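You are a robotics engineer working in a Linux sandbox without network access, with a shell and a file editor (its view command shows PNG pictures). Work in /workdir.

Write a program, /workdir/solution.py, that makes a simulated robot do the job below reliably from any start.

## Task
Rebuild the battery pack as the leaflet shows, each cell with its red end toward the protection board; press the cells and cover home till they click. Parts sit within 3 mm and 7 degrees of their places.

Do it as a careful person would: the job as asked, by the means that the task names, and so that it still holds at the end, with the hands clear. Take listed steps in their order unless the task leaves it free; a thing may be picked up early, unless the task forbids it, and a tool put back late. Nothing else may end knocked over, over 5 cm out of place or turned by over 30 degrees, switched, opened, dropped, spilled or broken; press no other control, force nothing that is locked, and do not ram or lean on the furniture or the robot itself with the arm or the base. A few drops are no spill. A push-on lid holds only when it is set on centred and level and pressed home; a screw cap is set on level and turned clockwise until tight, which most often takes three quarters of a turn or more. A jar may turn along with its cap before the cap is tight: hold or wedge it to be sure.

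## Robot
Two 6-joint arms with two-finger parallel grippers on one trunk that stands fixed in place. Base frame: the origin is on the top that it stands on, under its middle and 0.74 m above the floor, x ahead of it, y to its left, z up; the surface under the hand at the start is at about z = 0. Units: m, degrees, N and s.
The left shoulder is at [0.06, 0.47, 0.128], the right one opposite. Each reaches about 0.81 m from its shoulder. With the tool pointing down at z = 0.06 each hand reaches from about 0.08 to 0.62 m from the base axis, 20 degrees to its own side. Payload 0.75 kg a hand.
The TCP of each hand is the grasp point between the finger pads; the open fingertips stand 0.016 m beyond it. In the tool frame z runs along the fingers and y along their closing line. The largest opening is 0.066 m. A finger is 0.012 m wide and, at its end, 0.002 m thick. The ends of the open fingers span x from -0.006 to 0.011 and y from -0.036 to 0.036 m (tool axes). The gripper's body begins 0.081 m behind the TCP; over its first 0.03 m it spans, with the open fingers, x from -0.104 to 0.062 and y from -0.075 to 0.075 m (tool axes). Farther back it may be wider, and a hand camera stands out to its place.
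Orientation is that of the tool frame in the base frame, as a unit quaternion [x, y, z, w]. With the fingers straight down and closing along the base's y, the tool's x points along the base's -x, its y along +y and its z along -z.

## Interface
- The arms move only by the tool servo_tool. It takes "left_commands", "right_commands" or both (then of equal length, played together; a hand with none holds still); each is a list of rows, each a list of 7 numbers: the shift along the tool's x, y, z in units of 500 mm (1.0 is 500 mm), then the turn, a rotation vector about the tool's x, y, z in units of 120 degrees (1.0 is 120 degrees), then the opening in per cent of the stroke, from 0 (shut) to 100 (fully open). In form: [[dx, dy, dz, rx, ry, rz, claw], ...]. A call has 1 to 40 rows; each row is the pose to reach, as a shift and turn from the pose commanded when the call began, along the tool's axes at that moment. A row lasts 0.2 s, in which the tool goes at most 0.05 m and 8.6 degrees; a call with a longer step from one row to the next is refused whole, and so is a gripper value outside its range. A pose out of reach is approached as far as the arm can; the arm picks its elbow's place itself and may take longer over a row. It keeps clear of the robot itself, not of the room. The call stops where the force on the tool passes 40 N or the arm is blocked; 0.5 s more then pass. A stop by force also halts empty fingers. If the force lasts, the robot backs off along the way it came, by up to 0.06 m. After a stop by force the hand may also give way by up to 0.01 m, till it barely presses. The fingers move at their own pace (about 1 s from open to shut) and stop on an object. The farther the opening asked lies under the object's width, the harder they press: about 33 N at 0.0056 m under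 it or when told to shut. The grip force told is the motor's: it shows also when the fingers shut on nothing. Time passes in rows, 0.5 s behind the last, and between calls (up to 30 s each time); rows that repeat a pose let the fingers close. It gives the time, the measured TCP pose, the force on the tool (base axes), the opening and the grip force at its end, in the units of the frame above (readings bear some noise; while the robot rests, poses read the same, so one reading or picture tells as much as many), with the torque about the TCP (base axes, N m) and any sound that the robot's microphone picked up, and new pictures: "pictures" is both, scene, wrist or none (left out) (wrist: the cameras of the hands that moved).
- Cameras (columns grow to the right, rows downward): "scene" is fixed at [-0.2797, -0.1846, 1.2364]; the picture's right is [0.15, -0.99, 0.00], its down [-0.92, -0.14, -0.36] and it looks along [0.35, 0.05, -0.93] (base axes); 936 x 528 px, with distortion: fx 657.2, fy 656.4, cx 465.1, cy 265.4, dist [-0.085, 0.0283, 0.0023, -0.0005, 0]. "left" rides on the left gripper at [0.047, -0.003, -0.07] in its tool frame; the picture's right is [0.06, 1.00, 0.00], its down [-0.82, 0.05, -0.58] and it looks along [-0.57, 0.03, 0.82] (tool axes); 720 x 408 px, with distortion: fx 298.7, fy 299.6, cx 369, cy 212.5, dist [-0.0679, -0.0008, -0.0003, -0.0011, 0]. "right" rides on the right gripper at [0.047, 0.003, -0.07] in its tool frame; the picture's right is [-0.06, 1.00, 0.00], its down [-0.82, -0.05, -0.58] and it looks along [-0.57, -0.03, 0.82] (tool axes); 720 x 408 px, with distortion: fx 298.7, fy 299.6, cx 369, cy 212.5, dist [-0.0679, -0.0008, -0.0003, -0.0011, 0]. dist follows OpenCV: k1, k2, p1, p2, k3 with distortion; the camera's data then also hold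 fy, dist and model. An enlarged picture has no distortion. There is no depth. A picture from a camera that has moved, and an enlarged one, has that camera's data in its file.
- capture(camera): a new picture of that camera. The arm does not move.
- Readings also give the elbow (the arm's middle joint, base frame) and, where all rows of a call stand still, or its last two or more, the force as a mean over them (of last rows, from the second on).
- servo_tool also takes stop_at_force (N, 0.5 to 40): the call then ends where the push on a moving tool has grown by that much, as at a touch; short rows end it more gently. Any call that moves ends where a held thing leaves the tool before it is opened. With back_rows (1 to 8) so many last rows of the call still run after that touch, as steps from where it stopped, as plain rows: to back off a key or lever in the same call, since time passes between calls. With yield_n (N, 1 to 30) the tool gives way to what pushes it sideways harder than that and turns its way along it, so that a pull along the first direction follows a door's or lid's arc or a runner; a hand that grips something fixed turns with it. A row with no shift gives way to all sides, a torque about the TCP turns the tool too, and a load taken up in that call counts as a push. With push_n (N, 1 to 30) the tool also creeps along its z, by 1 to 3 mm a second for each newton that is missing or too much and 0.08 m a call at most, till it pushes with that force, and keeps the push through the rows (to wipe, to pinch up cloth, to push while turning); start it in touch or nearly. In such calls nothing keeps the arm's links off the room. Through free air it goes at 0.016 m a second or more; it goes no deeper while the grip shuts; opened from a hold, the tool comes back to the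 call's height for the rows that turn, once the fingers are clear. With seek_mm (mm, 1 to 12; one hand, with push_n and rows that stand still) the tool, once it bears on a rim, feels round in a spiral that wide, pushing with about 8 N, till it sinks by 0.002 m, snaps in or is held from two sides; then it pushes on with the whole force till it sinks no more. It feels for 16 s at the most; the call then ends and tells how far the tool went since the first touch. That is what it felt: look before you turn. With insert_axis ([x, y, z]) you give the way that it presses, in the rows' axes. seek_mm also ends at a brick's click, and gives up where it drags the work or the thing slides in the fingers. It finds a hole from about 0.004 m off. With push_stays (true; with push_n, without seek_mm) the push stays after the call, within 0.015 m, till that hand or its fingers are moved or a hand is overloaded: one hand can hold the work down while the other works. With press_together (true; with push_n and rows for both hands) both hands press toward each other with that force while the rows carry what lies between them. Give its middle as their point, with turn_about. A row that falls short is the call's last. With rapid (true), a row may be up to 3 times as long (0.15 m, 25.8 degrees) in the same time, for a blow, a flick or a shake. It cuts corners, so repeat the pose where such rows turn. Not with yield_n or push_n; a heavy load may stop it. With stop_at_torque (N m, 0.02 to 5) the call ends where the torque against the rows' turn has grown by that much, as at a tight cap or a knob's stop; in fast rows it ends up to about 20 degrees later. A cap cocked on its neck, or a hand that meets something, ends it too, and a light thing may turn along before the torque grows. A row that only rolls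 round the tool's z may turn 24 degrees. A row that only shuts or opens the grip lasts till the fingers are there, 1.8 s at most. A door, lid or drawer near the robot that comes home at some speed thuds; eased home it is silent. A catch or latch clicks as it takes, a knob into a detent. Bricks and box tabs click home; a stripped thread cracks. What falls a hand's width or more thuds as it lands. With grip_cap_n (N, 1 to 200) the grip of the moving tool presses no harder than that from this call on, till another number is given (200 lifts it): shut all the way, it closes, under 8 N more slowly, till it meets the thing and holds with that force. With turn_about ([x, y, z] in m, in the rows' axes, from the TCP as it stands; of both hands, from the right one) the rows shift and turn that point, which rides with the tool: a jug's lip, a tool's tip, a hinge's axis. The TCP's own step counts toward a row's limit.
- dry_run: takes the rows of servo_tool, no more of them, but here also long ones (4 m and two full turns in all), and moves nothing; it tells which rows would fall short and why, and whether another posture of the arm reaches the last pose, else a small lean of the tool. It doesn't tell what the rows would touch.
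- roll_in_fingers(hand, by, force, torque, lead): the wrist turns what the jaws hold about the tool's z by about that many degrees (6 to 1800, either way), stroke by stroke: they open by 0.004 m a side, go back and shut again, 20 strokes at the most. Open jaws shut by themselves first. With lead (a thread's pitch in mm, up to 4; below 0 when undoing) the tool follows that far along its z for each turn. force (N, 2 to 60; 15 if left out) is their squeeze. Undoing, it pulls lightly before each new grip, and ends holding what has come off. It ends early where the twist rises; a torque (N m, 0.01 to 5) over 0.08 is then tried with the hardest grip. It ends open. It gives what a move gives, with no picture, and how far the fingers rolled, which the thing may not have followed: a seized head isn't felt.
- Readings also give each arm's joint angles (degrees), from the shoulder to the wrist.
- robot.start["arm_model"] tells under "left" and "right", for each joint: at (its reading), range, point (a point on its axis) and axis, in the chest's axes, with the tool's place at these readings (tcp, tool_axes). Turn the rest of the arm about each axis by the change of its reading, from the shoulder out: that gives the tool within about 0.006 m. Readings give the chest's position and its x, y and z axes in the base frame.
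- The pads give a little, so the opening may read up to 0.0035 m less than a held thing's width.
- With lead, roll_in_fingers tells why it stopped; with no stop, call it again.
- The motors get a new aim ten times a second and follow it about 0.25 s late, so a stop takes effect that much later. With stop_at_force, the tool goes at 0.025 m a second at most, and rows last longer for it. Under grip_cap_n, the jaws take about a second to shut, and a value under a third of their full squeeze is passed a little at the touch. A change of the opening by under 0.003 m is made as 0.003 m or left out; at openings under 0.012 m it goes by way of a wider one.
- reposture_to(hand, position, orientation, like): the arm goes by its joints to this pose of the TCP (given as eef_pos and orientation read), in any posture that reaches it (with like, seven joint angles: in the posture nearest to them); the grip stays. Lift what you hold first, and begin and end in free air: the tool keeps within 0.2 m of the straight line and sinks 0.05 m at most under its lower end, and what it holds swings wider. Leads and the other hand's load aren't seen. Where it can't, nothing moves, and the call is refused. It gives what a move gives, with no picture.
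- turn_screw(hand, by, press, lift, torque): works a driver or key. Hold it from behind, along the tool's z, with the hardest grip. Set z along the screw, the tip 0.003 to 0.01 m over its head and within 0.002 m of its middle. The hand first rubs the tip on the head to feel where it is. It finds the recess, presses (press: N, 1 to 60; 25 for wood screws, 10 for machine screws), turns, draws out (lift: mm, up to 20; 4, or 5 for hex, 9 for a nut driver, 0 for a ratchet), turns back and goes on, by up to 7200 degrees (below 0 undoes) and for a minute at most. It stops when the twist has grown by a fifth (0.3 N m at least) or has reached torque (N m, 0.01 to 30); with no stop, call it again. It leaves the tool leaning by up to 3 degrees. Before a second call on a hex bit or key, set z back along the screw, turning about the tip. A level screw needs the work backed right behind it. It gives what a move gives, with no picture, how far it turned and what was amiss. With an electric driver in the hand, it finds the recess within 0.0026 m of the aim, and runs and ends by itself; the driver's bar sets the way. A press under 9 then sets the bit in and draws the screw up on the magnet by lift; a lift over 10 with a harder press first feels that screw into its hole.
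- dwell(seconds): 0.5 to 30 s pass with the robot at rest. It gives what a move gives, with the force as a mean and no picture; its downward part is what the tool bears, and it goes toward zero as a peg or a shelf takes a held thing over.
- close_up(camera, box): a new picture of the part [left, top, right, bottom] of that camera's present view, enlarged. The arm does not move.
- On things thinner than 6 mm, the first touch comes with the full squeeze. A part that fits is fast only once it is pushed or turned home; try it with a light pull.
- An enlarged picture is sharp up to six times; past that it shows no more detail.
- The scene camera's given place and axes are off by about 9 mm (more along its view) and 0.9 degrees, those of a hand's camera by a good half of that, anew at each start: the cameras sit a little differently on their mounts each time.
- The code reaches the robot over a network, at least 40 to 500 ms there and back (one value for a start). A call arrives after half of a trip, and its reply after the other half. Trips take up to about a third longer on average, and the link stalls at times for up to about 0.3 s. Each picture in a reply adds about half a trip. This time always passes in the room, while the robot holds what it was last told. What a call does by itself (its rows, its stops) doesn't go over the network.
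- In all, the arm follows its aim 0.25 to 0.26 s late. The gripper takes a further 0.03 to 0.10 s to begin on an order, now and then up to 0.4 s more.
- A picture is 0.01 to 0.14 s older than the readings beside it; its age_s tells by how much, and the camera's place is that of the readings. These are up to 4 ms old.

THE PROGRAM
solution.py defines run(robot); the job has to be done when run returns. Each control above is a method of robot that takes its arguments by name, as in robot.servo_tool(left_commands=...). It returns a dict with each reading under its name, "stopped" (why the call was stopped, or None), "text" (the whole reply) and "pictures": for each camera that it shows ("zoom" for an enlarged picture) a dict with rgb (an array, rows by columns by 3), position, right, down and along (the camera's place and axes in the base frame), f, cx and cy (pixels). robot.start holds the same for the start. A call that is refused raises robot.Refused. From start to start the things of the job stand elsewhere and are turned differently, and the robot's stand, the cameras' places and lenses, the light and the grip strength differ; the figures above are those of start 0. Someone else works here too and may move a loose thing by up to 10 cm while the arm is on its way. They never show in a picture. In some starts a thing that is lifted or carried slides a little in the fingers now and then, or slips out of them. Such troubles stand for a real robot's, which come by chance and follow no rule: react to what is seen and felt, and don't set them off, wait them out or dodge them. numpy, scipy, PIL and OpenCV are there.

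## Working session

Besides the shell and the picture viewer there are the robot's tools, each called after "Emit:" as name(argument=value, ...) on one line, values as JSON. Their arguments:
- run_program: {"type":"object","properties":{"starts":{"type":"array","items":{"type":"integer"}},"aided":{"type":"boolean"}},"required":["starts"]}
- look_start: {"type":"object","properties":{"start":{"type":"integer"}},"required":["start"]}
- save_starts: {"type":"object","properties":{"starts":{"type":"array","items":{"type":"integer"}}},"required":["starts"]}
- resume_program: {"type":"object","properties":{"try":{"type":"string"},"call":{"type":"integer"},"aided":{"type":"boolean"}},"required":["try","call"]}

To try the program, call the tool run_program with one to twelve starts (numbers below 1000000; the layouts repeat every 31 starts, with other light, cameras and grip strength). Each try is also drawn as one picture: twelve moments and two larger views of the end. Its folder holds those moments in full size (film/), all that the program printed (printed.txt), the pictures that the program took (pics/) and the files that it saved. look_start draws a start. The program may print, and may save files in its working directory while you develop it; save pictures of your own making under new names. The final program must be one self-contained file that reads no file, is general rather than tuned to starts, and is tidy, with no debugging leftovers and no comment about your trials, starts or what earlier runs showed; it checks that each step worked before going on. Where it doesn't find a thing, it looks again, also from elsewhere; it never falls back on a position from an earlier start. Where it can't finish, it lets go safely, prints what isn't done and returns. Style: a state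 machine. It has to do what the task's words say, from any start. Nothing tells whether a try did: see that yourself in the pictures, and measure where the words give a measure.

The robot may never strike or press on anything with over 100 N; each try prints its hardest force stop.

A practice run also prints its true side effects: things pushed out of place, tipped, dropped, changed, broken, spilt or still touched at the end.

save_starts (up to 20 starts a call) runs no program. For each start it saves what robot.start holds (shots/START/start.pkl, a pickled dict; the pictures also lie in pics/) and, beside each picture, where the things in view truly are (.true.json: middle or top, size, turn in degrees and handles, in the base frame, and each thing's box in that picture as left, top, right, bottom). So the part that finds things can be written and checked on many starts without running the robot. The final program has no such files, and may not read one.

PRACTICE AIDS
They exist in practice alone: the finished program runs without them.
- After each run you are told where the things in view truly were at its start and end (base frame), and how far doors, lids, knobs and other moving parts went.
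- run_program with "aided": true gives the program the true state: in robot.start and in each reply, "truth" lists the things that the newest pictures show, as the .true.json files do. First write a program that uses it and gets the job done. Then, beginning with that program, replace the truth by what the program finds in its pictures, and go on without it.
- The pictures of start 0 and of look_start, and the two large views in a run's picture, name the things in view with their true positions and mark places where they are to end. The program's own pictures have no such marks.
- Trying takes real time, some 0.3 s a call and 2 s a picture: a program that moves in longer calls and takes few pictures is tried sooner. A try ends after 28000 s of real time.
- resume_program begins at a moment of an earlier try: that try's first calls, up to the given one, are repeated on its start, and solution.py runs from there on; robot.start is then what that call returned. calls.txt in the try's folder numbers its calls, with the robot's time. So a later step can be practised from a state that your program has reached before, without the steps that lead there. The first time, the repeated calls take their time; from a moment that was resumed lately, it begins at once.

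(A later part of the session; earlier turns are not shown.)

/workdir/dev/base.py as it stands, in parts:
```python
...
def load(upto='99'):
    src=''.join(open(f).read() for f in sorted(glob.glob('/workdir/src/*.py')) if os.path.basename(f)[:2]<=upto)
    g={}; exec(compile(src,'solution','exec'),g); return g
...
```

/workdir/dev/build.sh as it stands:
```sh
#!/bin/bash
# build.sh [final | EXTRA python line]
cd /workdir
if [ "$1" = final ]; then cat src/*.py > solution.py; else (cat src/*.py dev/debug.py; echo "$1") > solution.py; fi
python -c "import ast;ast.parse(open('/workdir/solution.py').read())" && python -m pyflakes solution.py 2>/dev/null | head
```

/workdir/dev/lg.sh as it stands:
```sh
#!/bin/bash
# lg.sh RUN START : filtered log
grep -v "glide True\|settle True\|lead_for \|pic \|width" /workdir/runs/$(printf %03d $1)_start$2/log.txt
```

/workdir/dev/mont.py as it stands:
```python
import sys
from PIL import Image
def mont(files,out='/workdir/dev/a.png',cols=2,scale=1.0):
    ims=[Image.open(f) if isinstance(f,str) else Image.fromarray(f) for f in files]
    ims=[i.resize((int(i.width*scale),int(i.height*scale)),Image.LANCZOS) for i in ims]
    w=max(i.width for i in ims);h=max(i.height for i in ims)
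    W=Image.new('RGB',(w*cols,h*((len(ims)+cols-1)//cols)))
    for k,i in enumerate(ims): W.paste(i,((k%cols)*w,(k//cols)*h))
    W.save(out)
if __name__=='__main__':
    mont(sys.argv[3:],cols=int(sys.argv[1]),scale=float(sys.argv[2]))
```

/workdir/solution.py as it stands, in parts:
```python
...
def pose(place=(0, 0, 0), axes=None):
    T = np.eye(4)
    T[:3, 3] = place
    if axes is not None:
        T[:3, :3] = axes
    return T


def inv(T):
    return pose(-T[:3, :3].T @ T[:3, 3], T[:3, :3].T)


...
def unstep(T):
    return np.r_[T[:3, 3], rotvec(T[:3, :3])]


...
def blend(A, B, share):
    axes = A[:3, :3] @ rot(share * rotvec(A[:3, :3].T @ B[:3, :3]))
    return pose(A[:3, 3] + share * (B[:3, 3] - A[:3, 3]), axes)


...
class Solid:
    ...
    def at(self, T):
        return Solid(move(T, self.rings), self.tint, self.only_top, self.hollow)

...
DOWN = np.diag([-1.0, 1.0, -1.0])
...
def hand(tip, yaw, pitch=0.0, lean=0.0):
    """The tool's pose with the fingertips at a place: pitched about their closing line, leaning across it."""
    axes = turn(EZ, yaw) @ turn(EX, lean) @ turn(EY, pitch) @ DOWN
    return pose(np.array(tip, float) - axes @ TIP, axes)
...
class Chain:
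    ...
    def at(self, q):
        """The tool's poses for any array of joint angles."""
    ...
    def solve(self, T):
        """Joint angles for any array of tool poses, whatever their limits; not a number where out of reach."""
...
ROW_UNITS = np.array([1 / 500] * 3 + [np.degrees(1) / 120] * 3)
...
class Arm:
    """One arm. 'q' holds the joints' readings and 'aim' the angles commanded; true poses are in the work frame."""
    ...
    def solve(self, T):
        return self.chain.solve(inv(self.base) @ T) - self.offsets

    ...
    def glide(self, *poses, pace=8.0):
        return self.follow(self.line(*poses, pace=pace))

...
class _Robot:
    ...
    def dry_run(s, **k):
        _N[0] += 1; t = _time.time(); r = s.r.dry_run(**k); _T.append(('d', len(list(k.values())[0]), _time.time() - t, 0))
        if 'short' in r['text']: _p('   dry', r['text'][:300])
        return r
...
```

```bash
cd /workdir; dev/lg.sh 18 70 | sed -n '/> choose/,$p' | cut -c1-260 | head -150
```

```text
> choose call 78
   plan protection board right 0.02 (231.4 -17.1 -0.0|y30.2 p-0.3 r0.0) (231.4 -17.1 9.0|t0) try 1
> approach call 78
   refine_part (229.3 -19.3 2.9|y31.9 p-7.4 r5.1) 0.99/352(e0.98/126)
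   plan right 0.74 (230.7 -19.4 11.8|t6)
> grasp call 81
      grip True 0 8.00 (231.3 -18.9 11.4|t6)
> carry call 87
   refine_held (4.2 -0.0 23.8|y179.4 p2.6 r0.2) 0.97/159(e0.95/84)
   fit_shell [-0.1  1.  -0.4  0.1  0.2  0.1] 0.81/562(e0.86/291)
> lay call 90
      grip True 16.00 16.00 (104.3 1.9 23.6|t3)
> check call 96
   fit_shell [ 0.3  0.2 -0.3 -0.   0.3  0. ] 0.94/762(e0.88/337)
   find_seated True protection board (104.5 0.5 17.6|y-90.1 p-0.3 r0.6) 0.88/513(e0.96/165)
> choose call 99
   plan cell 1 of the far row right 0.69 (98.8 -78.1 14.0|y114.2 p0.1 r0.0) (98.8 -78.1 7.0|t0) try 1
> approach call 99
   refine_part (111.5 -83.7 14.1|y111.3 p0.1 r0.0) 0.97/279(e0.99/80)
   plan right 1.77 (111.5 -83.7 7.1|t0)
> grasp call 103
      settle False [ 0.6 -1.   0.7] 0.34
      grip True 0 16.80 (111.7 -83.3 7.5|t0)
   ! call 111 right stopped in row 7 (right hand): the held thing left the tool; the commanded pose is now the measured one ['stopped in row 7 (right hand): the held thing left the tool; the commanded pose is now the measured one'] [0.6 1.7 0.3]
      glide False (113.3 -83.9 48.9|t1) [ 1.7 -0.6 -3.5] [0.6 1.7 0.3]
> carry call 111
> recover call 111
      grip True 25.00 24.80 (113.2 -83.8 48.8|t1)
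> survey call 113
   find_shell None 0.51/974(e0.49/382) 0.19/1045(e0.17/414) 0.20/924(e0.04/372)
   loose ce(164.0 -111.0 14.1|y-131.6 p0.0 r0.0) ce(-89.3 -117.2 14.1|y44.4 p-0.1 r0.0) ce(-217.8 0.8 8.9|y-177.5 p-0.1 r0.0) ce(74.1 -89.8 14.1|y92.7 p0.1 r0.0) ce(-172.9 -85.6 14.0|y1.7 p-0.1 r0.0) ce(-220.1 84.7 8.9|y-54.2 p-0.3 r-0.0)
> search call 115
   loose ce(164.0 -111.0 14.1|y-131.6 p0.0 r0.0) ce(-89.3 -117.2 14.1|y44.4 p-0.1 r0.0) ce(-217.8 0.8 8.9|y-177.5 p-0.1 r0.0) ce(74.1 -89.8 14.1|y92.7 p0.1 r0.0) ce(-172.9 -85.6 14.0|y1.7 p-0.1 r0.0) ce(-220.1 84.7 8.9|y-54.2 p-0.3 r-0.0) co(18.6 91.7 0.1|y0.9
> choose call 138
   plan cell 1 of the far row right 0.72 (74.1 -89.8 14.1|y92.7 p0.1 r0.0) (74.2 -90.7 7.1|t8) try 2
> approach call 138
   refine_part (87.2 -93.6 14.1|y90.5 p1.5 r0.0) 0.99/262(e1.00/74)
   plan right 2.38 (87.2 -102.4 6.9|t6)
> grasp call 144
      grip True 0 16.80 (87.4 -103.0 5.9|t7)
> carry call 149
   refine_held (-6.1 -0.1 7.8|y-179.8 p-5.8 r-0.0) 0.93/156(e0.91/68)
   fit_shell [-0.   0.1 -0.2  0.3  0.1  0.1] 0.92/384(e0.72/75)
> lay call 152
      grip True 25.00 24.80 (45.1 16.3 22.9|t6)
> press call 160
   ! call 166 right None ['heard: snap'] [2.7 3.5 7.5]
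> choose call 169
   plan cell 2 of the far row left 1.02 (-172.9 -85.6 14.0|y1.7 p-0.1 r0.0) (-172.9 -86.2 8.0|t6) try 1
> approach call 169
   refine_part None 0.35/263(e0.00/81) 0.34/263(e0.00/81) 0.35/263(e0.00/82) 0.35/256(e0.01/85) 0.34/264(e0.00/80)
   plan left 1.02 (-172.9 -86.2 8.0|t6)
> look_around call 175
   loose ce(164.0 -111.0 14.1|y-131.6 p0.0 r0.0) ce(-89.3 -117.2 14.1|y44.4 p-0.1 r0.0) ce(-217.8 0.8 8.9|y-177.5 p-0.1 r0.0) ce(-220.1 84.7 8.9|y-54.2 p-0.3 r-0.0) co(18.6 91.7 0.1|y0.9 p-2.2 r0.3) ce(-148.9 -83.3 13.7|y0.1 p-0.2 r0.0)
> choose call 177
   plan cell 2 of the far row left 0.85 (-148.9 -83.3 13.7|y0.1 p-0.2 r0.0) (-148.9 -84.1 6.7|t6) try 2
> approach call 177
   refine_part (-149.5 -83.3 14.1|y-0.2 p-1.4 r-0.0) 0.89/247(e0.72/76)
   plan left 0.97 (-149.7 -84.0 7.1|t6)
> grasp call 180
      grip True 0 16.80 (-149.8 -84.4 6.7|t6)
> carry call 186
   refine_held (4.1 0.1 7.3|y0.2 p-1.7 r-0.0) 0.98/189(e0.98/83)
   fit_shell [-0.6  0.4 -0.3 -0.   0.1 -0. ] 0.96/360(e1.00/39)
> lay call 189
      settle False [ 0.4 -0.3 -1.4] 0.21
      grip True 25.00 24.80 (-15.2 14.6 20.5|t2)
> press call 196
   ! call 201 left None ['heard: snap'] [-0.4  6.1  8. ]
   ! call 203 left stopped in row 3 (left hand): the held thing left the tool; the commanded pose is now the measured one ['stopped in row 3 (left hand): the held thing left the tool; the commanded pose is now the measured one'] [ 0.7 -1.9 -0.3]
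> choose call 204
   plan cell 3 of the far row left 2.87 (-217.8 0.8 8.9|y-177.5 p-0.1 r0.0) (-225.2 0.4 4.9|t8) try 1
> approach call 204
   refine_part None 0.34/252(e0.04/53) 0.30/268(e0.03/68) 0.31/273(e0.01/76) 0.36/256(e0.07/55) 0.32/261(e0.00/63)
   plan left 2.87 (-225.2 0.4 4.9|t8)
> look_around call 207
   loose ce(164.0 -111.0 14.1|y-131.6 p0.0 r0.0) ce(-89.3 -117.2 14.1|y44.4 p-0.1 r0.0) ce(-220.1 84.7 8.9|y-54.2 p-0.3 r-0.0) co(18.6 91.7 0.1|y0.9 p-2.2 r0.3) ce(-180.1 -1.7 13.7|y180.0 p0.1 r0.0)
> choose call 209
   plan cell 3 of the far row left 0.69 (-180.1 -1.7 13.7|y180.0 p0.1 r0.0) (-180.1 -1.7 6.7|t0) try 2
> approach call 209
   refine_part (-180.8 -1.9 14.1|y179.9 p1.7 r0.0) 0.95/244(e0.93/74)
   plan left 0.85 (-181.0 -1.9 7.1|t2)
> grasp call 212
      grip True 0 16.80 (-181.3 -1.8 7.4|t2)
> carry call 217
   refine_held (3.7 0.1 8.6|y179.7 p1.2 r-0.0) 0.97/175(e0.99/79)
   fit_shell [ 0.8 -0.7  0.1  0.  -0.2  0.2] 0.83/295(e0.67/128)
> lay call 221
      settle False [ 0.4 -0.5  1.3] 0.29
      grip True 25.00 24.80 (-80.9 14.4 21.3|t1)
> press call 231
   ! call 237 left None ['heard: snap'] [ 2.9 -2.4 11.1]
> choose call 240
   plan cell 1 of the near row right 0.73 (164.0 -111.0 14.1|y-131.6 p0.0 r0.0) (163.3 -111.7 7.2|t8) try 1
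> approach call 240
   refine_part (173.7 -117.8 14.1|y-134.2 p0.3 r0.0) 0.91/278(e0.74/87)
   plan right 1.56 (173.0 -118.5 7.2|t8)
> grasp call 246
      grip True 0 16.80 (172.8 -118.5 7.1|t8)
> carry call 251
   refine_held (3.1 -0.0 9.3|y179.9 p8.4 r0.0) 0.99/196(e0.98/91)
   fit_shell [ 0.7 -0.3 -0.2  0.4  0.1  0.2] 0.88/457(e0.72/109)
> lay call 256
      settle False [ 0.9  0.4 -0.2] 0.22
      grip True 25.00 24.80 (57.8 -15.4 20.9|t8)
> press call 265
   ! call 272 right None ['heard: snap'] [ 1.6  1.6 12.4]
> choose call 275
   plan cell 2 of the near row left 2.64 (-220.1 84.7 8.9|y-54.2 p-0.3 r-0.0) (-223.9 91.8 4.0|t12) try 1
> approach call 275
   refine_part None 0.04/229(e0.03/71) 0.01/222(e0.02/57) 0.04/223(e0.03/67) 0.03/242(e0.01/70) 0.05/258(e0.08/79)
   plan left 2.64 (-223.9 91.8 4.0|t12)
> look_around call 281
   loose ce(-89.3 -117.2 14.1|y44.4 p-0.1 r0.0) co(18.6 91.7 0.1|y0.9 p-2.2 r0.3) ce(-181.8 79.7 11.8|y-56.8 p0.6 r-0.0)
> choose call 283
   plan cell 2 of the near row left 0.86 (-181.8 79.7 11.8|y-56.8 p0.6 r-0.0) (-181.7 79.6 5.8|t1) try 2
> approach call 283
   refine_part (-182.2 80.3 14.1|y-56.3 p1.5 r0.0) 0.95/241(e0.92/74)
   plan left 0.82 (-182.1 80.2 7.1|t2)
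> grasp call 286
      settle False [-0.4  0.8  0.8] 0.19
      grip True 0 16.80 (-181.4 79.4 6.7|t2)
> carry call 297
   refine_held (4.9 0.1 8.1|y-179.8 p1.4 r0.0) 0.91/181(e0.82/79)
   fit_shell [1.  0.3 0.  0.1 0.  0. ] 0.90/615(e0.67/137)
> lay call 300
      settle False [ 0.5 -0.7 -0.7] 0.15
      grip True 25.00 24.80 (-11.0 -15.0 21.1|t2)
> press call 310
   ! call 315 left None ['heard: snap'] [0.7 0.9 6.2]
> choose call 318
   plan cell 3 of the near row left 3.66 (-89.3 -117.2 14.1|y44.4 p-0.1 r0.0) (-88.9 -118.5 10.3|t20) try 1
> approach call 318
   refine_part (-68.7 -115.9 14.1|y43.2 p1.2 r0.0) 0.94/218(e0.95/66)
   refine_part (-69.1 -115.7 14.2|y42.4 p0.1 r0.0) 0.98/231(e1.00/68)
   plan left 2.92 (-68.6 -117.3 9.5|t20)
> grasp call 324
      settle False [ 0.8 -0.6 -0.3] 0.16
      settle False [0.3 0.5 1.1] 0.36
      grip True 0 16.80 (-69.0 -116.4 9.4|t20)
> carry call 330
   refine_held (3.6 0.2 11.0|y179.4 p-8.3 r0.1) 0.96/170(e0.99/70)
   fit_shell [ 0.9 -0.8  0.1 -0.   0.   0.1] 0.90/393(e0.58/88)
> lay call 333
      settle False [ 0.6 -0.4 -1.1] 0.57
      grip True 25.00 24.80 (-81.0 -15.6 22.6|t8)
> press call 343
   ! call 350 left None ['heard: snap'] [ 1.1  1.8 17.5]
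> choose call 353
   plan cover right 0.02 (18.6 91.7 0.1|y0.9 p-2.2 r0.3) (18.8 91.7 6.1|t2) try 1
```

```bash
cd /workdir; dev/lg.sh 18 70 | sed -n '1,/> choose/p' | cut -c1-420; cd dev; cat show.py; python show.py 18:70 0 1 2 3
```

```text
> begin call 0
      glide False (284.7 -4.5 199.3|t1) [  17.7 -484.5  -34.7] [ 1.3 -2.2  0.7]
   find_shell None 0.38/865(e0.17/333) 0.26/838(e0.04/330) 0.33/958(e0.23/357)
   find_shell None 0.40/662(e0.20/253) 0.28/640(e0.05/247) 0.33/728(e0.24/269)
   find_shell (238.5 -48.6 -0.8|y-92.9 p0.5 r0.3) 0.77/873(e0.72/350) 0.39/860(e0.04/347) 0.37/902(e0.12/356)
> survey call 6
   find_fixture None 0.30/423(e0.35/196)
   find_fixture (-428.1 94.2 -0.0|y1.9 p0.0 r0.0) 0.53/179(e0.40/94)
   find_shell None 0.22/875(e0.04/342) 0.36/907(e0.17/352) 0.32/1000(e0.23/372)
   loose ce(164.0 -111.1 14.1|y-131.6 p0.0 r0.0) ce(-89.1 -117.4 14.1|y44.6 p-0.1 r0.0) ce(-217.8 0.8 8.9|y-177.5 p-0.1 r0.0) ce(98.8 -78.1 14.0|y114.2 p0.1 r0.0) ce(-172.8 -85.6 14.0|y1.6 p-0.1 r0.0) ce(-219.9 84.6 8.9|y-54.2 p-0.2 r-0.0)
> calibrate call 10
   fit_fingertips [  3.8 -16.6  91.4] 0.62/173(e0.64/149)
   fit_shell [ 1.3 -0.5 -1.1 -0.1 -0.1  0.1] 0.96/579(e0.81/110)
   fit_fingertips [  3.8 -16.7  91.4] 0.82/173(e0.79/149)
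   fit_shell [ 1.7 -0.5 -1.1 -0.  -1.   0.1] 0.94/582(e0.80/132)
   fit_fingertips [  3.8 -16.7  91.4] 0.90/173(e0.89/149)
   fit_shell [ 0.3 -0.8  0.1  1.  -0.1  0.2] 0.90/745(e0.85/136)
   fit_fingertips [  3.8 -16.7  91.4] 0.90/173(e0.88/149)
   fit_shell [-0.3 -0.2  0.  -0.3 -0.1  0.1] 0.95/487(e0.80/116)
   fit_fingertips [  3.8 -16.7  91.3] 1.00/173(e1.00/149)
   fit_shell [-0.8  0.1  0.1  0.5 -0.   0. ] 0.91/531(e0.81/146)
   x [-3.6 11.4 -0.   0.   0.  -1.2 -1.7 -0.4  0.4  0.7 -0.2 -2.9 -4.6  2.7  4.7 -0.2  0.2  0.   0.   0.   0.   0.   0.   0.   0.   0.   0.   0.   0.   0. ] res 1.38
> calibrate call 27
   fit_fingertips [ -4.9 -16.3  98.7] 0.76/156(e0.74/134)
   fit_shell [-10.2  -4.1  -1.4   1.3   2.2   0.7] 0.94/479(e0.73/89)
   fit_fingertips [ -4.9 -16.3  98.8] 0.92/155(e0.90/133)
   fit_shell [-1.3 -1.2 -2.3  0.9  0.1  0.1] 0.90/554(e0.54/99)
   fit_fingertips [ -4.9 -16.3  98.8] 0.92/155(e0.90/133)
   fit_shell [ 0.6 -0.2  0.5  0.7  0.2 -0.1] 0.86/615(e0.77/104)
   fit_fingertips [ -4.9 -16.3  98.8] 0.96/155(e0.95/133)
   fit_shell [ 0.7 -0.5 -0.  -0.2 -0.4 -0. ] 0.94/468(e0.74/104)
   fit_fingertips [ -4.9 -16.3  98.8] 1.00/155(e1.00/133)
   fit_shell [ 1.5 -0.  -0.1 -0.3 -0.3 -0. ] 0.90/515(e0.87/156)
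   x [ 4.7 12.4  0.   0.  -0.  -2.2 -0.7 -0.4  0.4  0.7 -0.2 -2.9 -4.7  2.7  4.7 -0.2  0.2  0.  -1.2 -0.1 -0.1  3.2 -0.7 -1.3  6.1  3.2 -4.   0.1 -0.1 -0. ] res 1.62
> search call 46
   find_fixture (8.7 149.6 0.5|y-2.4 p0.1 r0.0) 0.83/327(e0.99/151)
   loose ce(164.0 -111.1 14.1|y-131.6 p0.0 r0.0) ce(-89.1 -117.4 14.1|y44.6 p-0.1 r0.0) ce(-217.8 0.8 8.9|y-177.5 p-0.1 r0.0) ce(98.8 -78.1 14.0|y114.2 p0.1 r0.0) ce(-172.8 -85.6 14.0|y1.6 p-0.1 r0.0) ce(-219.9 84.6 8.9|y-54.2 p-0.2 r-0.0) co(18.9 92.0 0.2|y0.8 p-2.1 r0.3) pr(231.4 -17.1 -0.0|y30.2 p-0.3 r0.0)
> choose call 78
from base import *
L=loadlog(sys.argv[1])
if len(sys.argv)==2: print([(i,e['name']) for i,e in enumerate(L)]); sys.exit()
mont([(255*(L[int(a)]['pic']['rgb']/255)**0.7).astype(np.uint8) for a in sys.argv[2:]])
```

View /workdir/runs/018_start70/film.png

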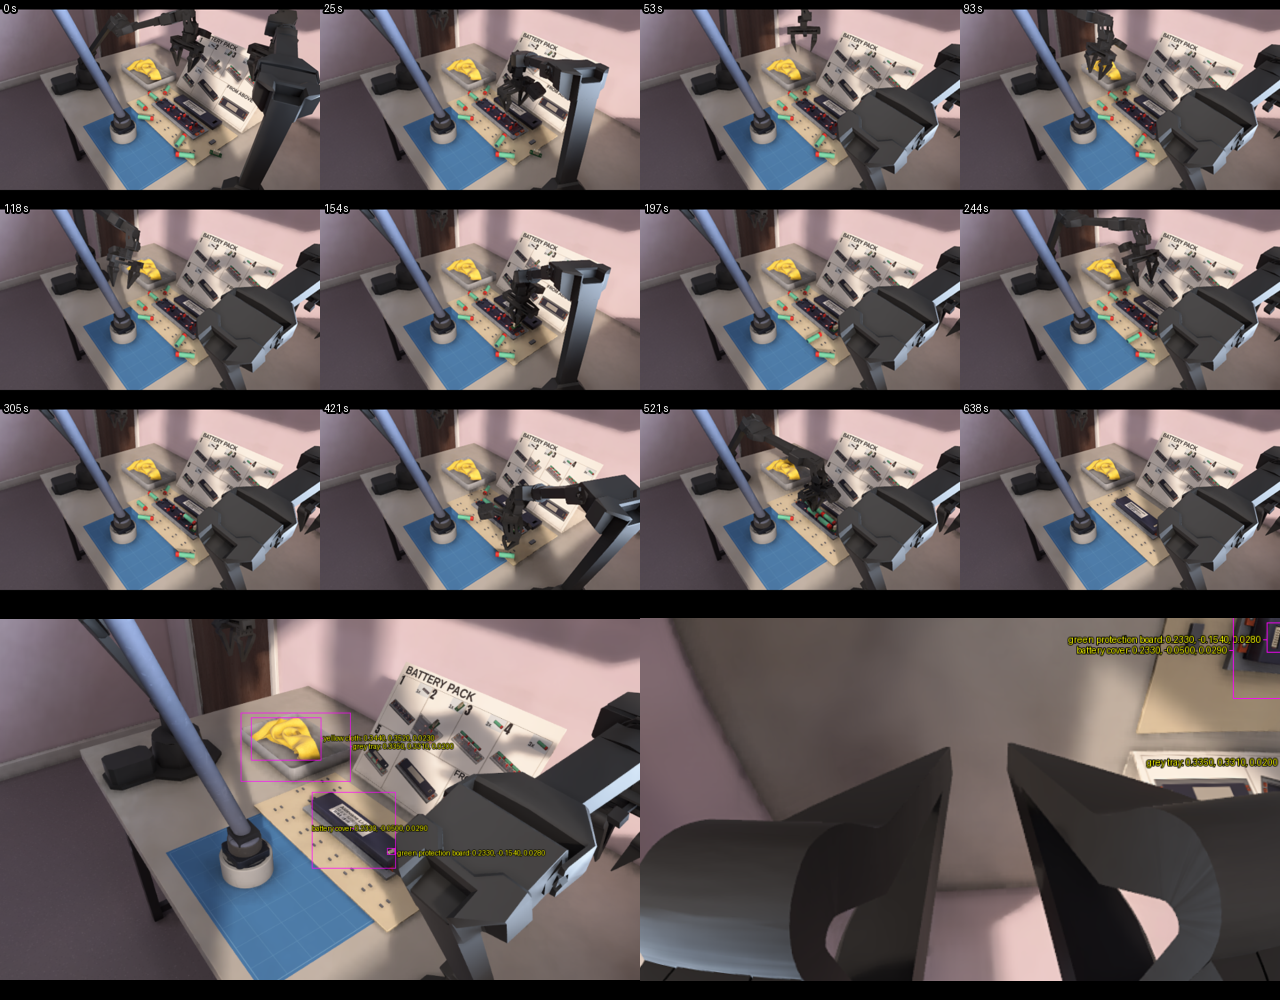

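Emit:
save_starts(starts=[70,71,73,74,76,77,78,80,81,82,83,1000,1001,1002,1003,1004,1005,1006,1007,1008])

```text
shots/70: start.pkl, pics/000_scene.true.json, pics/000_right.true.json, pics/000_left.true.json
shots/71: start.pkl, pics/000_scene.true.json, pics/000_right.true.json, pics/000_left.true.json
shots/73: start.pkl, pics/000_scene.true.json, pics/000_right.true.json, pics/000_left.true.json
shots/74: start.pkl, pics/000_scene.true.json, pics/000_right.true.json, pics/000_left.true.json
shots/76: start.pkl, pics/000_scene.true.json, pics/000_right.true.json, pics/000_left.true.json
shots/77: start.pkl, pics/000_scene.true.json, pics/000_right.true.json, pics/000_left.true.json
shots/78: start.pkl, pics/000_scene.true.json, pics/000_right.true.json, pics/000_left.true.json
shots/80: start.pkl, pics/000_scene.true.json, pics/000_right.true.json, pics/000_left.true.json
shots/81: start.pkl, pics/000_scene.true.json, pics/000_right.true.json, pics/000_left.true.json
shots/82: start.pkl, pics/000_scene.true.json, pics/000_right.true.json, pics/000_left.true.json
shots/83: start.pkl, pics/000_scene.true.json, pics/000_right.true.json, pics/000_left.true.json
shots/1000: start.pkl, pics/000_scene.true.json, pics/000_right.true.json, pics/000_left.true.json
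shots/1001: start.pkl, pics/000_scene.true.json, pics/000_right.true.json, pics/000_left.true.json
shots/1002: start.pkl, pics/000_scene.true.json, pics/000_right.true.json, pics/000_left.true.json
shots/1003: start.pkl, pics/000_scene.true.json, pics/000_right.true.json, pics/000_left.true.json
shots/1004: start.pkl, pics/000_scene.true.json, pics/000_right.true.json, pics/000_left.true.json
shots/1005: start.pkl, pics/000_scene.true.json, pics/000_right.true.json, pics/000_left.true.json
shots/1006: start.pkl, pics/000_scene.true.json, pics/000_right.true.json, pics/000_left.true.json
shots/1007: start.pkl, pics/000_scene.true.json, pics/000_right.true.json, pics/000_left.true.json
shots/1008: start.pkl, pics/000_scene.true.json, pics/000_right.true.json, pics/000_left.true.json
```

Emit:
save_starts(starts=[50009,50010,50011,50012,50013,50014,50015,50016,50017,50018,50019,50020,50021,50022,50023,50024,50025,50026,50027,50028])

```text
shots/50009: start.pkl, pics/000_scene.true.json, pics/000_right.true.json, pics/000_left.true.json
shots/50010: start.pkl, pics/000_scene.true.json, pics/000_right.true.json, pics/000_left.true.json
shots/50011: start.pkl, pics/000_scene.true.json, pics/000_right.true.json, pics/000_left.true.json
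shots/50012: start.pkl, pics/000_scene.true.json, pics/000_right.true.json, pics/000_left.true.json
shots/50013: start.pkl, pics/000_scene.true.json, pics/000_right.true.json, pics/000_left.true.json
shots/50014: start.pkl, pics/000_scene.true.json, pics/000_right.true.json, pics/000_left.true.json
shots/50015: start.pkl, pics/000_scene.true.json, pics/000_right.true.json, pics/000_left.true.json
shots/50016: start.pkl, pics/000_scene.true.json, pics/000_right.true.json, pics/000_left.true.json
shots/50017: start.pkl, pics/000_scene.true.json, pics/000_right.true.json, pics/000_left.true.json
shots/50018: start.pkl, pics/000_scene.true.json, pics/000_right.true.json, pics/000_left.true.json
shots/50019: start.pkl, pics/000_scene.true.json, pics/000_right.true.json, pics/000_left.true.json
shots/50020: start.pkl, pics/000_scene.true.json, pics/000_right.true.json, pics/000_left.true.json
shots/50021: start.pkl, pics/000_scene.true.json, pics/000_right.true.json, pics/000_left.true.json
shots/50022: start.pkl, pics/000_scene.true.json, pics/000_right.true.json, pics/000_left.true.json
shots/50023: start.pkl, pics/000_scene.true.json, pics/000_right.true.json, pics/000_left.true.json
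shots/50024: start.pkl, pics/000_scene.true.json, pics/000_right.true.json, pics/000_left.true.json
shots/50025: start.pkl, pics/000_scene.true.json, pics/000_right.true.json, pics/000_left.true.json
shots/50026: start.pkl, pics/000_scene.true.json, pics/000_right.true.json, pics/000_left.true.json
shots/50027: start.pkl, pics/000_scene.true.json, pics/000_right.true.json, pics/000_left.true.json
shots/50028: start.pkl, pics/000_scene.true.json, pics/000_right.true.json, pics/000_left.true.json
```

Emit:
save_starts(starts=[700029,700030,700031,700032,700033,700034,700035,700036,700037,700038,700039,700040,700041,700042,700043,700044,700045,700046,700047,700048])

```text
shots/700029: start.pkl, pics/000_scene.true.json, pics/000_right.true.json, pics/000_left.true.json
shots/700030: start.pkl, pics/000_scene.true.json, pics/000_right.true.json, pics/000_left.true.json
shots/700031: start.pkl, pics/000_scene.true.json, pics/000_right.true.json, pics/000_left.true.json
shots/700032: start.pkl, pics/000_scene.true.json, pics/000_right.true.json, pics/000_left.true.json
shots/700033: start.pkl, pics/000_scene.true.json, pics/000_right.true.json, pics/000_left.true.json
shots/700034: start.pkl, pics/000_scene.true.json, pics/000_right.true.json, pics/000_left.true.json
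shots/700035: start.pkl, pics/000_scene.true.json, pics/000_right.true.json, pics/000_left.true.json
shots/700036: start.pkl, pics/000_scene.true.json, pics/000_right.true.json, pics/000_left.true.json
shots/700037: start.pkl, pics/000_scene.true.json, pics/000_right.true.json, pics/000_left.true.json
shots/700038: start.pkl, pics/000_scene.true.json, pics/000_right.true.json, pics/000_left.true.json
shots/700039: start.pkl, pics/000_scene.true.json, pics/000_right.true.json, pics/000_left.true.json
shots/700040: start.pkl, pics/000_scene.true.json, pics/000_right.true.json, pics/000_left.true.json
shots/700041: start.pkl, pics/000_scene.true.json, pics/000_right.true.json, pics/000_left.true.json
shots/700042: start.pkl, pics/000_scene.true.json, pics/000_right.true.json, pics/000_left.true.json
shots/700043: start.pkl, pics/000_scene.true.json, pics/000_right.true.json, pics/000_left.true.json
shots/700044: start.pkl, pics/000_scene.true.json, pics/000_right.true.json, pics/000_left.true.json
shots/700045: start.pkl, pics/000_scene.true.json, pics/000_right.true.json, pics/000_left.true.json
shots/700046: start.pkl, pics/000_scene.true.json, pics/000_right.true.json, pics/000_left.true.json
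shots/700047: start.pkl, pics/000_scene.true.json, pics/000_right.true.json, pics/000_left.true.json
shots/700048: start.pkl, pics/000_scene.true.json, pics/000_right.true.json, pics/000_left.true.json
```

```bash
cd /workdir/dev; cat > t39.py <<'E'
from base import *
for n in sorted(int(d) for d in os.listdir('../shots')):
    s=pickle.load(open(f'../shots/{n}/start.pkl','rb')); p=s['pictures']['scene']
    print('%6d L%2d'%(n,n%31),np.array(p['position']),np.array(p['along']),'f%.0f'%p['f'],p['rgb'].shape[:2],'R',np.round(np.array(s['right_eef_pos'])*1000),'%.0f'%s['right_joint angles'][3],'L',np.round(np.array(s['left_eef_pos'])*1000),'%.0f'%s['left_joint angles'][3])
E
python t39.py
```

```text
     0 L 0 [-0.28 -0.18  1.24] [ 0.35  0.05 -0.93] f657 (528, 936) R [ 298. -293.  278.] 92 L [286.  21. 214.] 43
     1 L 1 [-0.03  0.2   0.91] [ 0.29 -0.23 -0.93] f571 (528, 936) R [ 334. -110.  215.] 65 L [323. 143. 216.] 76
     2 L 2 [ 0.   -0.03  0.95] [ 0.21 -0.   -0.98] f596 (528, 936) R [ 352. -224.  216.] 86 L [340.  92. 215.] 59
     3 L 3 [-0.21 -0.5   0.78] [ 0.52  0.44 -0.73] f560 (528, 936) R [ 326. -348.  324.] 82 L [394. 470. 202.] 99
     4 L 4 [-0.16  0.25  1.23] [ 0.35 -0.22 -0.91] f657 (528, 936) R [ 267. -108.  216.] 77 L [337. 105. 215.] 63
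     5 L 5 [-0.17  0.28  1.02] [ 0.43 -0.18 -0.89] f657 (528, 936) R [ 308. -283.  308.] 82 L [394. 469. 202.] 99
     6 L 6 [-0.3  -0.4   0.91] [ 0.53  0.33 -0.78] f561 (528, 936) R [ 285. -384.  254.] 107 L [396. 471. 248.] 91
     7 L 7 [-0.04 -0.3   1.  ] [ 0.22  0.22 -0.95] f657 (528, 936) R [ 414. -434.  265.] 82 L [349.  50. 214.] 39
     8 L 8 [-0.06 -0.1   0.94] [ 0.2   0.01 -0.98] f568 (528, 936) R [ 308. -283.  297.] 85 L [351.  34. 214.] 26
     9 L 9 [-0.08 -0.33  0.95] [ 0.23  0.17 -0.96] f580 (528, 936) R [ 335. -384.  307.] 87 L [287.  -6. 213.] 21
    10 L10 [-0.02  0.05  1.08] [ 0.21 -0.03 -0.98] f620 (528, 936) R [ 307. -368.  312.] 90 L [394. 469. 202.] 99
    11 L11 [-0.16 -0.12  1.04] [ 0.37  0.1  -0.92] f519 (528, 936) R [ 331. -295.  266.] 90 L [396. 470. 260.] 88
    12 L12 [-0.06  0.03  0.91] [ 0.29 -0.11 -0.95] f593 (528, 936) R [ 316. -157.  241.] 75 L [333. 115. 215.] 67
    13 L13 [-0.17  0.13  1.26] [ 0.31 -0.16 -0.94] f657 (528, 936) R [ 298. -191.  286.] 75 L [340.  95. 214.] 60
    14 L14 [-0.13  0.18  1.04] [ 0.4  -0.14 -0.9 ] f657 (528, 936) R [ 277. -367.  344.] 86 L [394. 471. 202.] 100
    15 L15 [-0.1   0.1   0.98] [ 0.21 -0.02 -0.98] f535 (528, 936) R [339. -90. 215.] 58 L [403. 270. 216.] 82
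    16 L16 [-0.43  0.64  1.38] [ 0.44 -0.44 -0.78] f657 (528, 936) R [ 354. -276.  217.] 93 L [287.   6. 214.] 34
    17 L17 [-0.12  0.24  0.91] [ 0.33 -0.18 -0.93] f657 (528, 936) R [287.  -9. 213.] 36 L [336. 348. 247.] 98
    18 L18 [-0.02  0.06  0.98] [ 0.2   0.04 -0.98] f516 (528, 936) R [287.  -2. 214.] 31 L [371. 359. 295.] 81
    19 L19 [-0.25 -0.34  0.74] [ 0.44  0.53 -0.73] f574 (528, 936) R [286.  -6. 214.] 34 L [321. 307. 250.] 96
    20 L20 [-0.37  0.45  0.58] [ 0.64 -0.58 -0.51] f657 (528, 936) R [ 290. -202.  274.] 81 L [335. 108. 214.] 65
    21 L21 [-0.24  0.47  0.68] [ 0.57 -0.52 -0.64] f657 (528, 936) R [340. -91. 214.] 59 L [312. 169. 271.] 71
    22 L22 [-0.09  0.11  1.12] [ 0.29 -0.04 -0.96] f593 (528, 936) R [ 387. -431.  267.] 88 L [396. 468. 260.] 88
    23 L23 [-0.24  0.64  1.01] [ 0.38 -0.58 -0.72] f657 (528, 936) R [ 310. -170.  277.] 71 L [344.  74. 214.] 52
    24 L24 [0.03 0.08 0.94] [ 0.25 -0.08 -0.97] f572 (528, 936) R [ 329. -125.  215.] 70 L [362. 208. 215.] 81
    25 L25 [-0.02 -0.26  0.94] [ 0.18  0.11 -0.98] f605 (528, 936) R [ 290. -348.  332.] 86 L [288.   7. 214.] 34
    26 L26 [-0.17 -0.54  0.57] [ 0.47  0.7  -0.53] f643 (528, 936) R [ 336. -103.  215.] 63 L [314. 164. 273.] 69
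    27 L27 [-0.13  0.22  1.08] [ 0.38 -0.14 -0.91] f616 (528, 936) R [ 415. -401.  237.] 87 L [395. 469. 230.] 94
    28 L28 [ 0.02 -0.23  0.94] [ 0.24  0.18 -0.95] f539 (528, 936) R [ 307. -175.  237.] 82 L [333. 119. 255.] 58
    29 L29 [-0.11  0.08  1.13] [ 0.31  0.01 -0.95] f536 (528, 936) R [ 395. -469.  202.] 99 L [378. 417. 260.] 91
    30 L30 [-0.08 -0.2   0.97] [ 0.19  0.03 -0.98] f584 (528, 936) R [ 321. -340.  322.] 83 L [288.  -1. 214.] 27
    31 L 0 [-0.04  0.25  1.09] [ 0.34 -0.22 -0.92] f600 (528, 936) R [ 410. -388.  273.] 80 L [396. 471. 267.] 87
    32 L 1 [-0.22  0.52  0.6 ] [ 0.54 -0.64 -0.54] f657 (528, 936) R [ 328. -127.  215.] 71 L [308. 174. 255.] 77
    33 L 2 [-0.04 -0.13  0.93] [ 0.25  0.08 -0.96] f636 (528, 936) R [ 366. -255.  250.] 81 L [348.  52. 213.] 40
    70 L 8 [-0.27 -0.57  0.63] [ 0.49  0.65 -0.58] f657 (528, 936) R [ 354. -300.  267.] 86 L [288.  -5. 215.] 23
    71 L 9 [-0.22 -0.23  1.29] [ 0.26  0.06 -0.96] f657 (528, 936) R [ 328. -380.  311.] 87 L [287.  19. 214.] 42
    73 L11 [-0.1  -0.1   1.08] [ 0.33  0.02 -0.94] f530 (528, 936) R [ 344. -370.  314.] 83 L [394. 470. 202.] 99
    74 L12 [-0.5   0.68  0.72] [ 0.6  -0.62 -0.5 ] f657 (528, 936) R [ 313. -164.  270.] 70 L [340.  94. 214.] 59
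    76 L14 [-0.07  0.08  1.06] [ 0.29 -0.04 -0.96] f657 (528, 936) R [ 284. -360.  319.] 91 L [394. 471. 202.] 100
    77 L15 [-0.08  0.21  0.95] [ 0.26 -0.12 -0.96] f473 (528, 936) R [346. -57. 214.] 44 L [391. 243. 216.] 81
    78 L16 [-0.1  -0.13  0.9 ] [ 0.33  0.06 -0.94] f656 (528, 936) R [ 376. -278.  254.] 81 L [351.  29. 214.] 19
    80 L18 [-0.03  0.06  0.94] [ 0.18  0.03 -0.98] f538 (528, 936) R [286.  -7. 213.] 34 L [307. 286. 316.] 81
    81 L19 [-0.06 -0.04  1.09] [ 0.25  0.04 -0.97] f525 (528, 936) R [ 395. -470.  202.] 99 L [316. 345. 269.] 96
    82 L20 [-0.06  0.07  0.94] [ 0.24 -0.15 -0.96] f541 (528, 936) R [ 318. -154.  275.] 66 L [341.  89. 215.] 57
    83 L21 [-0.27 -0.47  0.61] [ 0.53  0.63 -0.56] f657 (528, 936) R [277. -77. 271.] 52 L [324. 139. 215.] 75
    91 L29 [-0.17  0.42  0.96] [ 0.27 -0.38 -0.89] f657 (528, 936) R [286.   8. 214.] 17 L [300. 462. 301.] 96
  1000 L 8 [-0.15 -0.44  0.81] [ 0.35  0.5  -0.8 ] f615 (528, 936) R [ 274. -225.  314.] 78 L [287.  18. 214.] 41
  1001 L 9 [-0.14 -0.29  0.92] [ 0.32  0.18 -0.93] f503 (528, 936) R [ 303. -326.  339.] 80 L [350.  41. 213.] 32
  1002 L10 [-0.15  0.19  1.02] [ 0.41 -0.12 -0.9 ] f657 (528, 936) R [ 296. -333.  304.] 90 L [394. 469. 202.] 99
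  1003 L11 [-0.04 -0.3   0.93] [ 0.17  0.25 -0.95] f654 (528, 936) R [ 278. -313.  342.] 82 L [352.  28. 214.] 15
  1004 L12 [-0.05  0.13  0.9 ] [ 0.32 -0.2  -0.93] f618 (528, 936) R [ 310. -168.  250.] 77 L [343.  82. 214.] 55
  1005 L13 [-0.36 -0.57  0.31] [ 0.7   0.69 -0.19] f657 (528, 936) R [ 369. -194.  216.] 77 L [333. 116. 215.] 67
  1006 L14 [-0.01 -0.09  1.11] [ 0.28  0.   -0.96] f521 (528, 936) R [ 343. -423.  292.] 91 L [396. 471. 284.] 82
  1007 L15 [-0.17  0.22  0.94] [ 0.29 -0.16 -0.94] f593 (528, 936) R [285. -36. 256.] 36 L [382. 291. 216.] 89
  1008 L16 [-0.04 -0.19  0.91] [ 0.28  0.13 -0.95] f542 (528, 936) R [ 294. -297.  322.] 83 L [284.  46. 260.] 40
 50009 L 6 [-0.1  -0.24  1.06] [ 0.3   0.24 -0.92] f453 (528, 936) R [ 304. -377.  268.] 101 L [396. 471. 261.] 88
 50010 L 7 [0.01 0.03 0.98] [ 0.2  -0.11 -0.97] f549 (528, 936) R [ 310. -281.  333.] 75 L [286.  41. 259.] 37
 50011 L 8 [-0.36 -0.4   0.79] [ 0.6   0.38 -0.7 ] f651 (528, 936) R [ 277. -315.  338.] 83 L [395. 471. 202.] 99
 50012 L 9 [-0.32 -0.56  0.71] [ 0.5   0.59 -0.63] f657 (528, 936) R [ 382. -347.  270.] 84 L [287.  12. 213.] 38
 50013 L10 [-0.1   0.22  1.26] [ 0.27 -0.32 -0.91] f657 (528, 936) R [ 274. -383.  275.] 104 L [288.  -0. 213.] 28
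 50014 L11 [-0.12 -0.2   0.98] [ 0.29  0.06 -0.95] f644 (528, 936) R [ 430. -391.  239.] 82 L [352.  27. 213.] 14
 50015 L12 [-0.23  0.45  0.61] [ 0.55 -0.6  -0.59] f657 (528, 936) R [ 367. -198.  216.] 79 L [331. 121. 215.] 69
 50016 L13 [-0.08 -0.13  0.92] [ 0.3   0.13 -0.95] f522 (528, 936) R [ 362. -208.  216.] 82 L [334. 115. 215.] 67
 50017 L14 [-0.01  0.25  1.06] [ 0.32 -0.25 -0.91] f649 (528, 936) R [ 305. -353.  282.] 96 L [396. 471. 274.] 85
 50018 L15 [-0.12 -0.22  0.91] [ 0.22  0.32 -0.92] f484 (528, 936) R [284. -43. 242.] 46 L [358. 216. 216.] 84
 50019 L16 [ 0.04 -0.08  0.94] [ 0.18 -0.01 -0.98] f612 (528, 936) R [ 366. -291.  216.] 92 L [349.  44. 214.] 35
 50020 L17 [-0.46 -0.49  0.9 ] [ 0.57  0.53 -0.63] f657 (528, 936) R [287. -16. 214.] 40 L [336. 249. 266.] 83
 50021 L18 [-0.15  0.45  1.22] [ 0.26 -0.33 -0.91] f657 (528, 936) R [347. -54. 235.] 32 L [369. 318. 216.] 95
 50022 L19 [-0.15  0.09  0.98] [ 0.35  0.04 -0.94] f566 (528, 936) R [286. -15. 214.] 40 L [360. 451. 304.] 86
 50023 L20 [-0.09 -0.11  0.94] [ 0.26  0.07 -0.96] f629 (528, 936) R [ 289. -204.  306.] 74 L [330. 125. 215.] 70
 50024 L21 [-0.06  0.07  0.93] [ 0.24 -0.11 -0.96] f539 (528, 936) R [ 323. -140.  215.] 75 L [326. 136. 215.] 74
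 50025 L22 [-0.04 -0.25  0.97] [ 0.21  0.08 -0.97] f620 (528, 936) R [ 347. -390.  314.] 83 L [288.  24. 257.] 23
 50026 L23 [-0.57  1.42  1.41] [ 0.37 -0.7  -0.61] f657 (528, 936) R [ 314. -163.  263.] 72 L [343.  78. 214.] 53
 50027 L24 [-0.03 -0.17  0.91] [ 0.31  0.22 -0.92] f556 (528, 936) R [275. -84. 264.] 57 L [323. 144. 272.] 63
 50028 L25 [-0.2 -0.2  1.3] [ 0.28  0.04 -0.96] f657 (528, 936) R [ 342. -391.  305.] 87 L [288.  -8. 214.] 15
700029 L18 [-0.02  0.13  0.94] [ 0.14 -0.05 -0.99] f631 (528, 936) R [287.   9. 209.] 17 L [291. 302. 322.] 84
700030 L19 [-0.26  0.29  1.26] [ 0.29 -0.19 -0.94] f657 (528, 936) R [287.  -6. 214.] 34 L [350. 363. 293.] 86
700031 L20 [-0.01 -0.03  0.99] [ 0.19 -0.02 -0.98] f539 (528, 936) R [ 430. -312.  216.] 81 L [335. 111. 263.] 53
700032 L21 [ 0.04 -0.12  0.94] [ 0.12  0.18 -0.98] f520 (528, 936) R [ 335. -107.  236.] 59 L [314. 164. 278.] 68
700033 L22 [-0.31  0.43  0.63] [ 0.53 -0.64 -0.56] f657 (528, 936) R [ 349. -333.  305.] 81 L [288.  -3. 214.] 25
700034 L23 [0.   0.12 0.93] [ 0.22 -0.24 -0.95] f657 (528, 936) R [ 359. -212.  216.] 83 L [332. 121. 264.] 56
700035 L24 [-0.09  0.14  1.27] [ 0.29 -0.1  -0.95] f657 (528, 936) R [275. -85. 256.] 59 L [320. 150. 252.] 70
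700036 L25 [-0.19 -0.52  0.76] [ 0.41  0.54 -0.73] f657 (528, 936) R [ 310. -338.  325.] 84 L [288.  -4. 213.] 23
700037 L26 [-0.24  0.13  1.22] [ 0.38 -0.09 -0.92] f657 (528, 936) R [ 320. -149.  255.] 69 L [323. 146. 266.] 65
700038 L27 [-0.21  0.25  0.82] [ 0.49 -0.38 -0.78] f657 (528, 936) R [ 277. -386.  271.] 104 L [287.  14. 214.] 39
700039 L28 [ 0.06 -0.25  0.95] [ 0.2   0.19 -0.96] f574 (528, 936) R [ 301. -185.  257.] 80 L [333. 118. 215.] 68
700040 L29 [-0.13 -0.13  1.13] [ 0.31  0.04 -0.95] f487 (528, 936) R [ 395. -469.  202.] 99 L [374. 444. 247.] 95
700041 L30 [-0.32  0.66  0.77] [ 0.54 -0.61 -0.58] f657 (528, 936) R [ 335. -406.  285.] 93 L [396. 471. 278.] 84
700042 L 0 [-0.11 -0.03  1.07] [ 0.3   0.03 -0.95] f559 (528, 936) R [ 329. -300.  288.] 85 L [397. 471. 282.] 83
700043 L 1 [-0.1   0.28  1.24] [ 0.27 -0.23 -0.93] f657 (528, 936) R [ 323. -142.  265.] 65 L [310. 171. 248.] 77
700044 L 2 [-0.22 -0.54  0.6 ] [ 0.53  0.65 -0.54] f657 (528, 936) R [ 365. -202.  216.] 80 L [346.  66. 214.] 48
700045 L 3 [-0.33  0.65  0.62] [ 0.64 -0.64 -0.43] f657 (528, 936) R [ 305. -287.  307.] 84 L [394. 470. 202.] 99
700046 L 4 [-0.02 -0.44  0.78] [ 0.3   0.53 -0.8 ] f657 (528, 936) R [ 327. -131.  215.] 72 L [340.  95. 215.] 60
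700047 L 5 [-0.34  0.34  0.69] [ 0.59 -0.53 -0.61] f657 (528, 936) R [ 387. -457.  254.] 91 L [287.  -8. 213.] 15
700048 L 6 [-0.17 -0.31  0.95] [ 0.33  0.15 -0.93] f657 (528, 936) R [ 365. -414.  245.] 96 L [287.  13. 214.] 38
```

```bash
cd /workdir; cat > dev/probe1.py <<'E'

def run(robot):
    arm = Arm(robot, "right"); other = Arm(robot, "left")
    other.glide(pose((300, 480, 250), DOWN), pace=25)
    arm.glide(pose((200, -250, 120), DOWN), pace=25)
    out = []
    here = arm.chain.at(arm.aim)
    def ask(T, n=20):
        rows = [[*map(float, unstep(inv(here) @ blend(here, T, s)) * ROW_UNITS), 100] for s in np.linspace(0, 1, n + 1)[1:]]
        return robot.dry_run(right_commands=rows)["text"]
    for x, y, z in [(100, -268, 20), (80, -268, 20), (60, -268, 20), (30, -268, 20), (-12, -268, 20), (-60, -268, 20), (-12, -268, 120), (-12, -330, 20), (60, -330, 20), (-42, -103, 20), (60, -150, 20), (0, -200, 20), (-150, -300, 20), (-200, -470, 20)]:
        for yaw in (0, 90, -90):
            T = hand((x, y, z), yaw)
            out.append(f"{x} {y} {z} yaw {yaw} q {np.round(arm.chain.solve(T))}: {ask(T)[:600]}")
    for x, y in [(-12, -268), (0, -200)]:
        T = hand((x, y, 120), 90)
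        try:
            r = robot.reposture_to(hand="right", position=list(map(float, T[:3, 3] / 1000)), orientation=list(map(float, Rotation.from_matrix(T[:3, :3]).as_quat())))
            out.append("reposture " + r["text"])
        except robot.Refused as e:
            out.append("refused " + str(e))
    open("log.txt", "w").write("\n".join(out))
E
cat src/*.py dev/probe1.py > solution.py
```

```text
(no output)
```

Emit:
run_program(starts=[71])

```text
start 71: the program ran to its end; ended at 28 s after 46 calls; force stops 0; side effects: none; picture: runs/023_start71/film.png
truly, at the start (base frame, m): green protection board middle [0.085, -0.247, 0.01], turned -136.0 degrees; green cell middle [0.151, 0.1, 0.015], turned -90.0 degrees; green cell middle [0.111, 0.007, 0.014], turned 18.0 degrees; green cell middle [0.137, -0.06, 0.016], turned -36.0 degrees; green cell middle [0.137, -0.208, 0.014], turned -179.0 degrees; green cell middle [0.233, 0.118, 0.014], turned 9.0 degrees; green cell middle [0.339, 0.124, 0.014], turned 135.0 degrees; battery cover middle [0.321, -0.07, 0.014], turned -90.0 degrees; battery shell middle [0.233, -0.05, 0.019], turned -90.0 degrees; beige kit board middle [0.233, -0.05, 0.006], turned -90.0 degrees; battery leaflet middle [0.478, -0.05, 0.133], turned -90.0 degrees; grey tray middle [0.338, 0.325, 0.02], turned -90.0 degrees; yellow cloth middle [0.346, 0.346, 0.023], its own corners [[0.367, 0.235, 0.005], [0.377, 0.349, 0.005], [0.267, 0.422, 0.005], [0.401, 0.314, 0.005]], 21% lying open
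truly, at the end (base frame, m): green protection board middle [0.085, -0.247, 0.01], turned -136.0 degrees; green cell middle [0.151, 0.1, 0.015], turned -90.0 degrees; green cell middle [0.111, 0.007, 0.014], turned 18.0 degrees; green cell middle [0.137, -0.06, 0.016], turned -36.0 degrees; green cell middle [0.137, -0.208, 0.014], turned -179.0 degrees; green cell middle [0.233, 0.118, 0.014], turned 9.0 degrees; green cell middle [0.339, 0.124, 0.014], turned 135.0 degrees; battery cover middle [0.321, -0.07, 0.014], turned -90.0 degrees; battery shell middle [0.233, -0.05, 0.019], turned -90.0 degrees; beige kit board middle [0.233, -0.05, 0.006], turned -90.0 degrees; yellow cloth middle [0.346, 0.346, 0.023], its own corners [[0.367, 0.235, 0.005], [0.377, 0.349, 0.005], [0.267, 0.422, 0.005], [0.401, 0.314, 0.005]], 21% lying open; grey tray middle [0.338, 0.325, 0.02], turned -90.0 degrees; battery leaflet middle [0.478, -0.05, 0.133], turned -90.0 degrees
```

```bash
cd /workdir; dev/build.sh; cat runs/019_start71/log.txt | cut -c1-520
```

```text
cat: runs/019_start71/log.txt: No such file or directory
```

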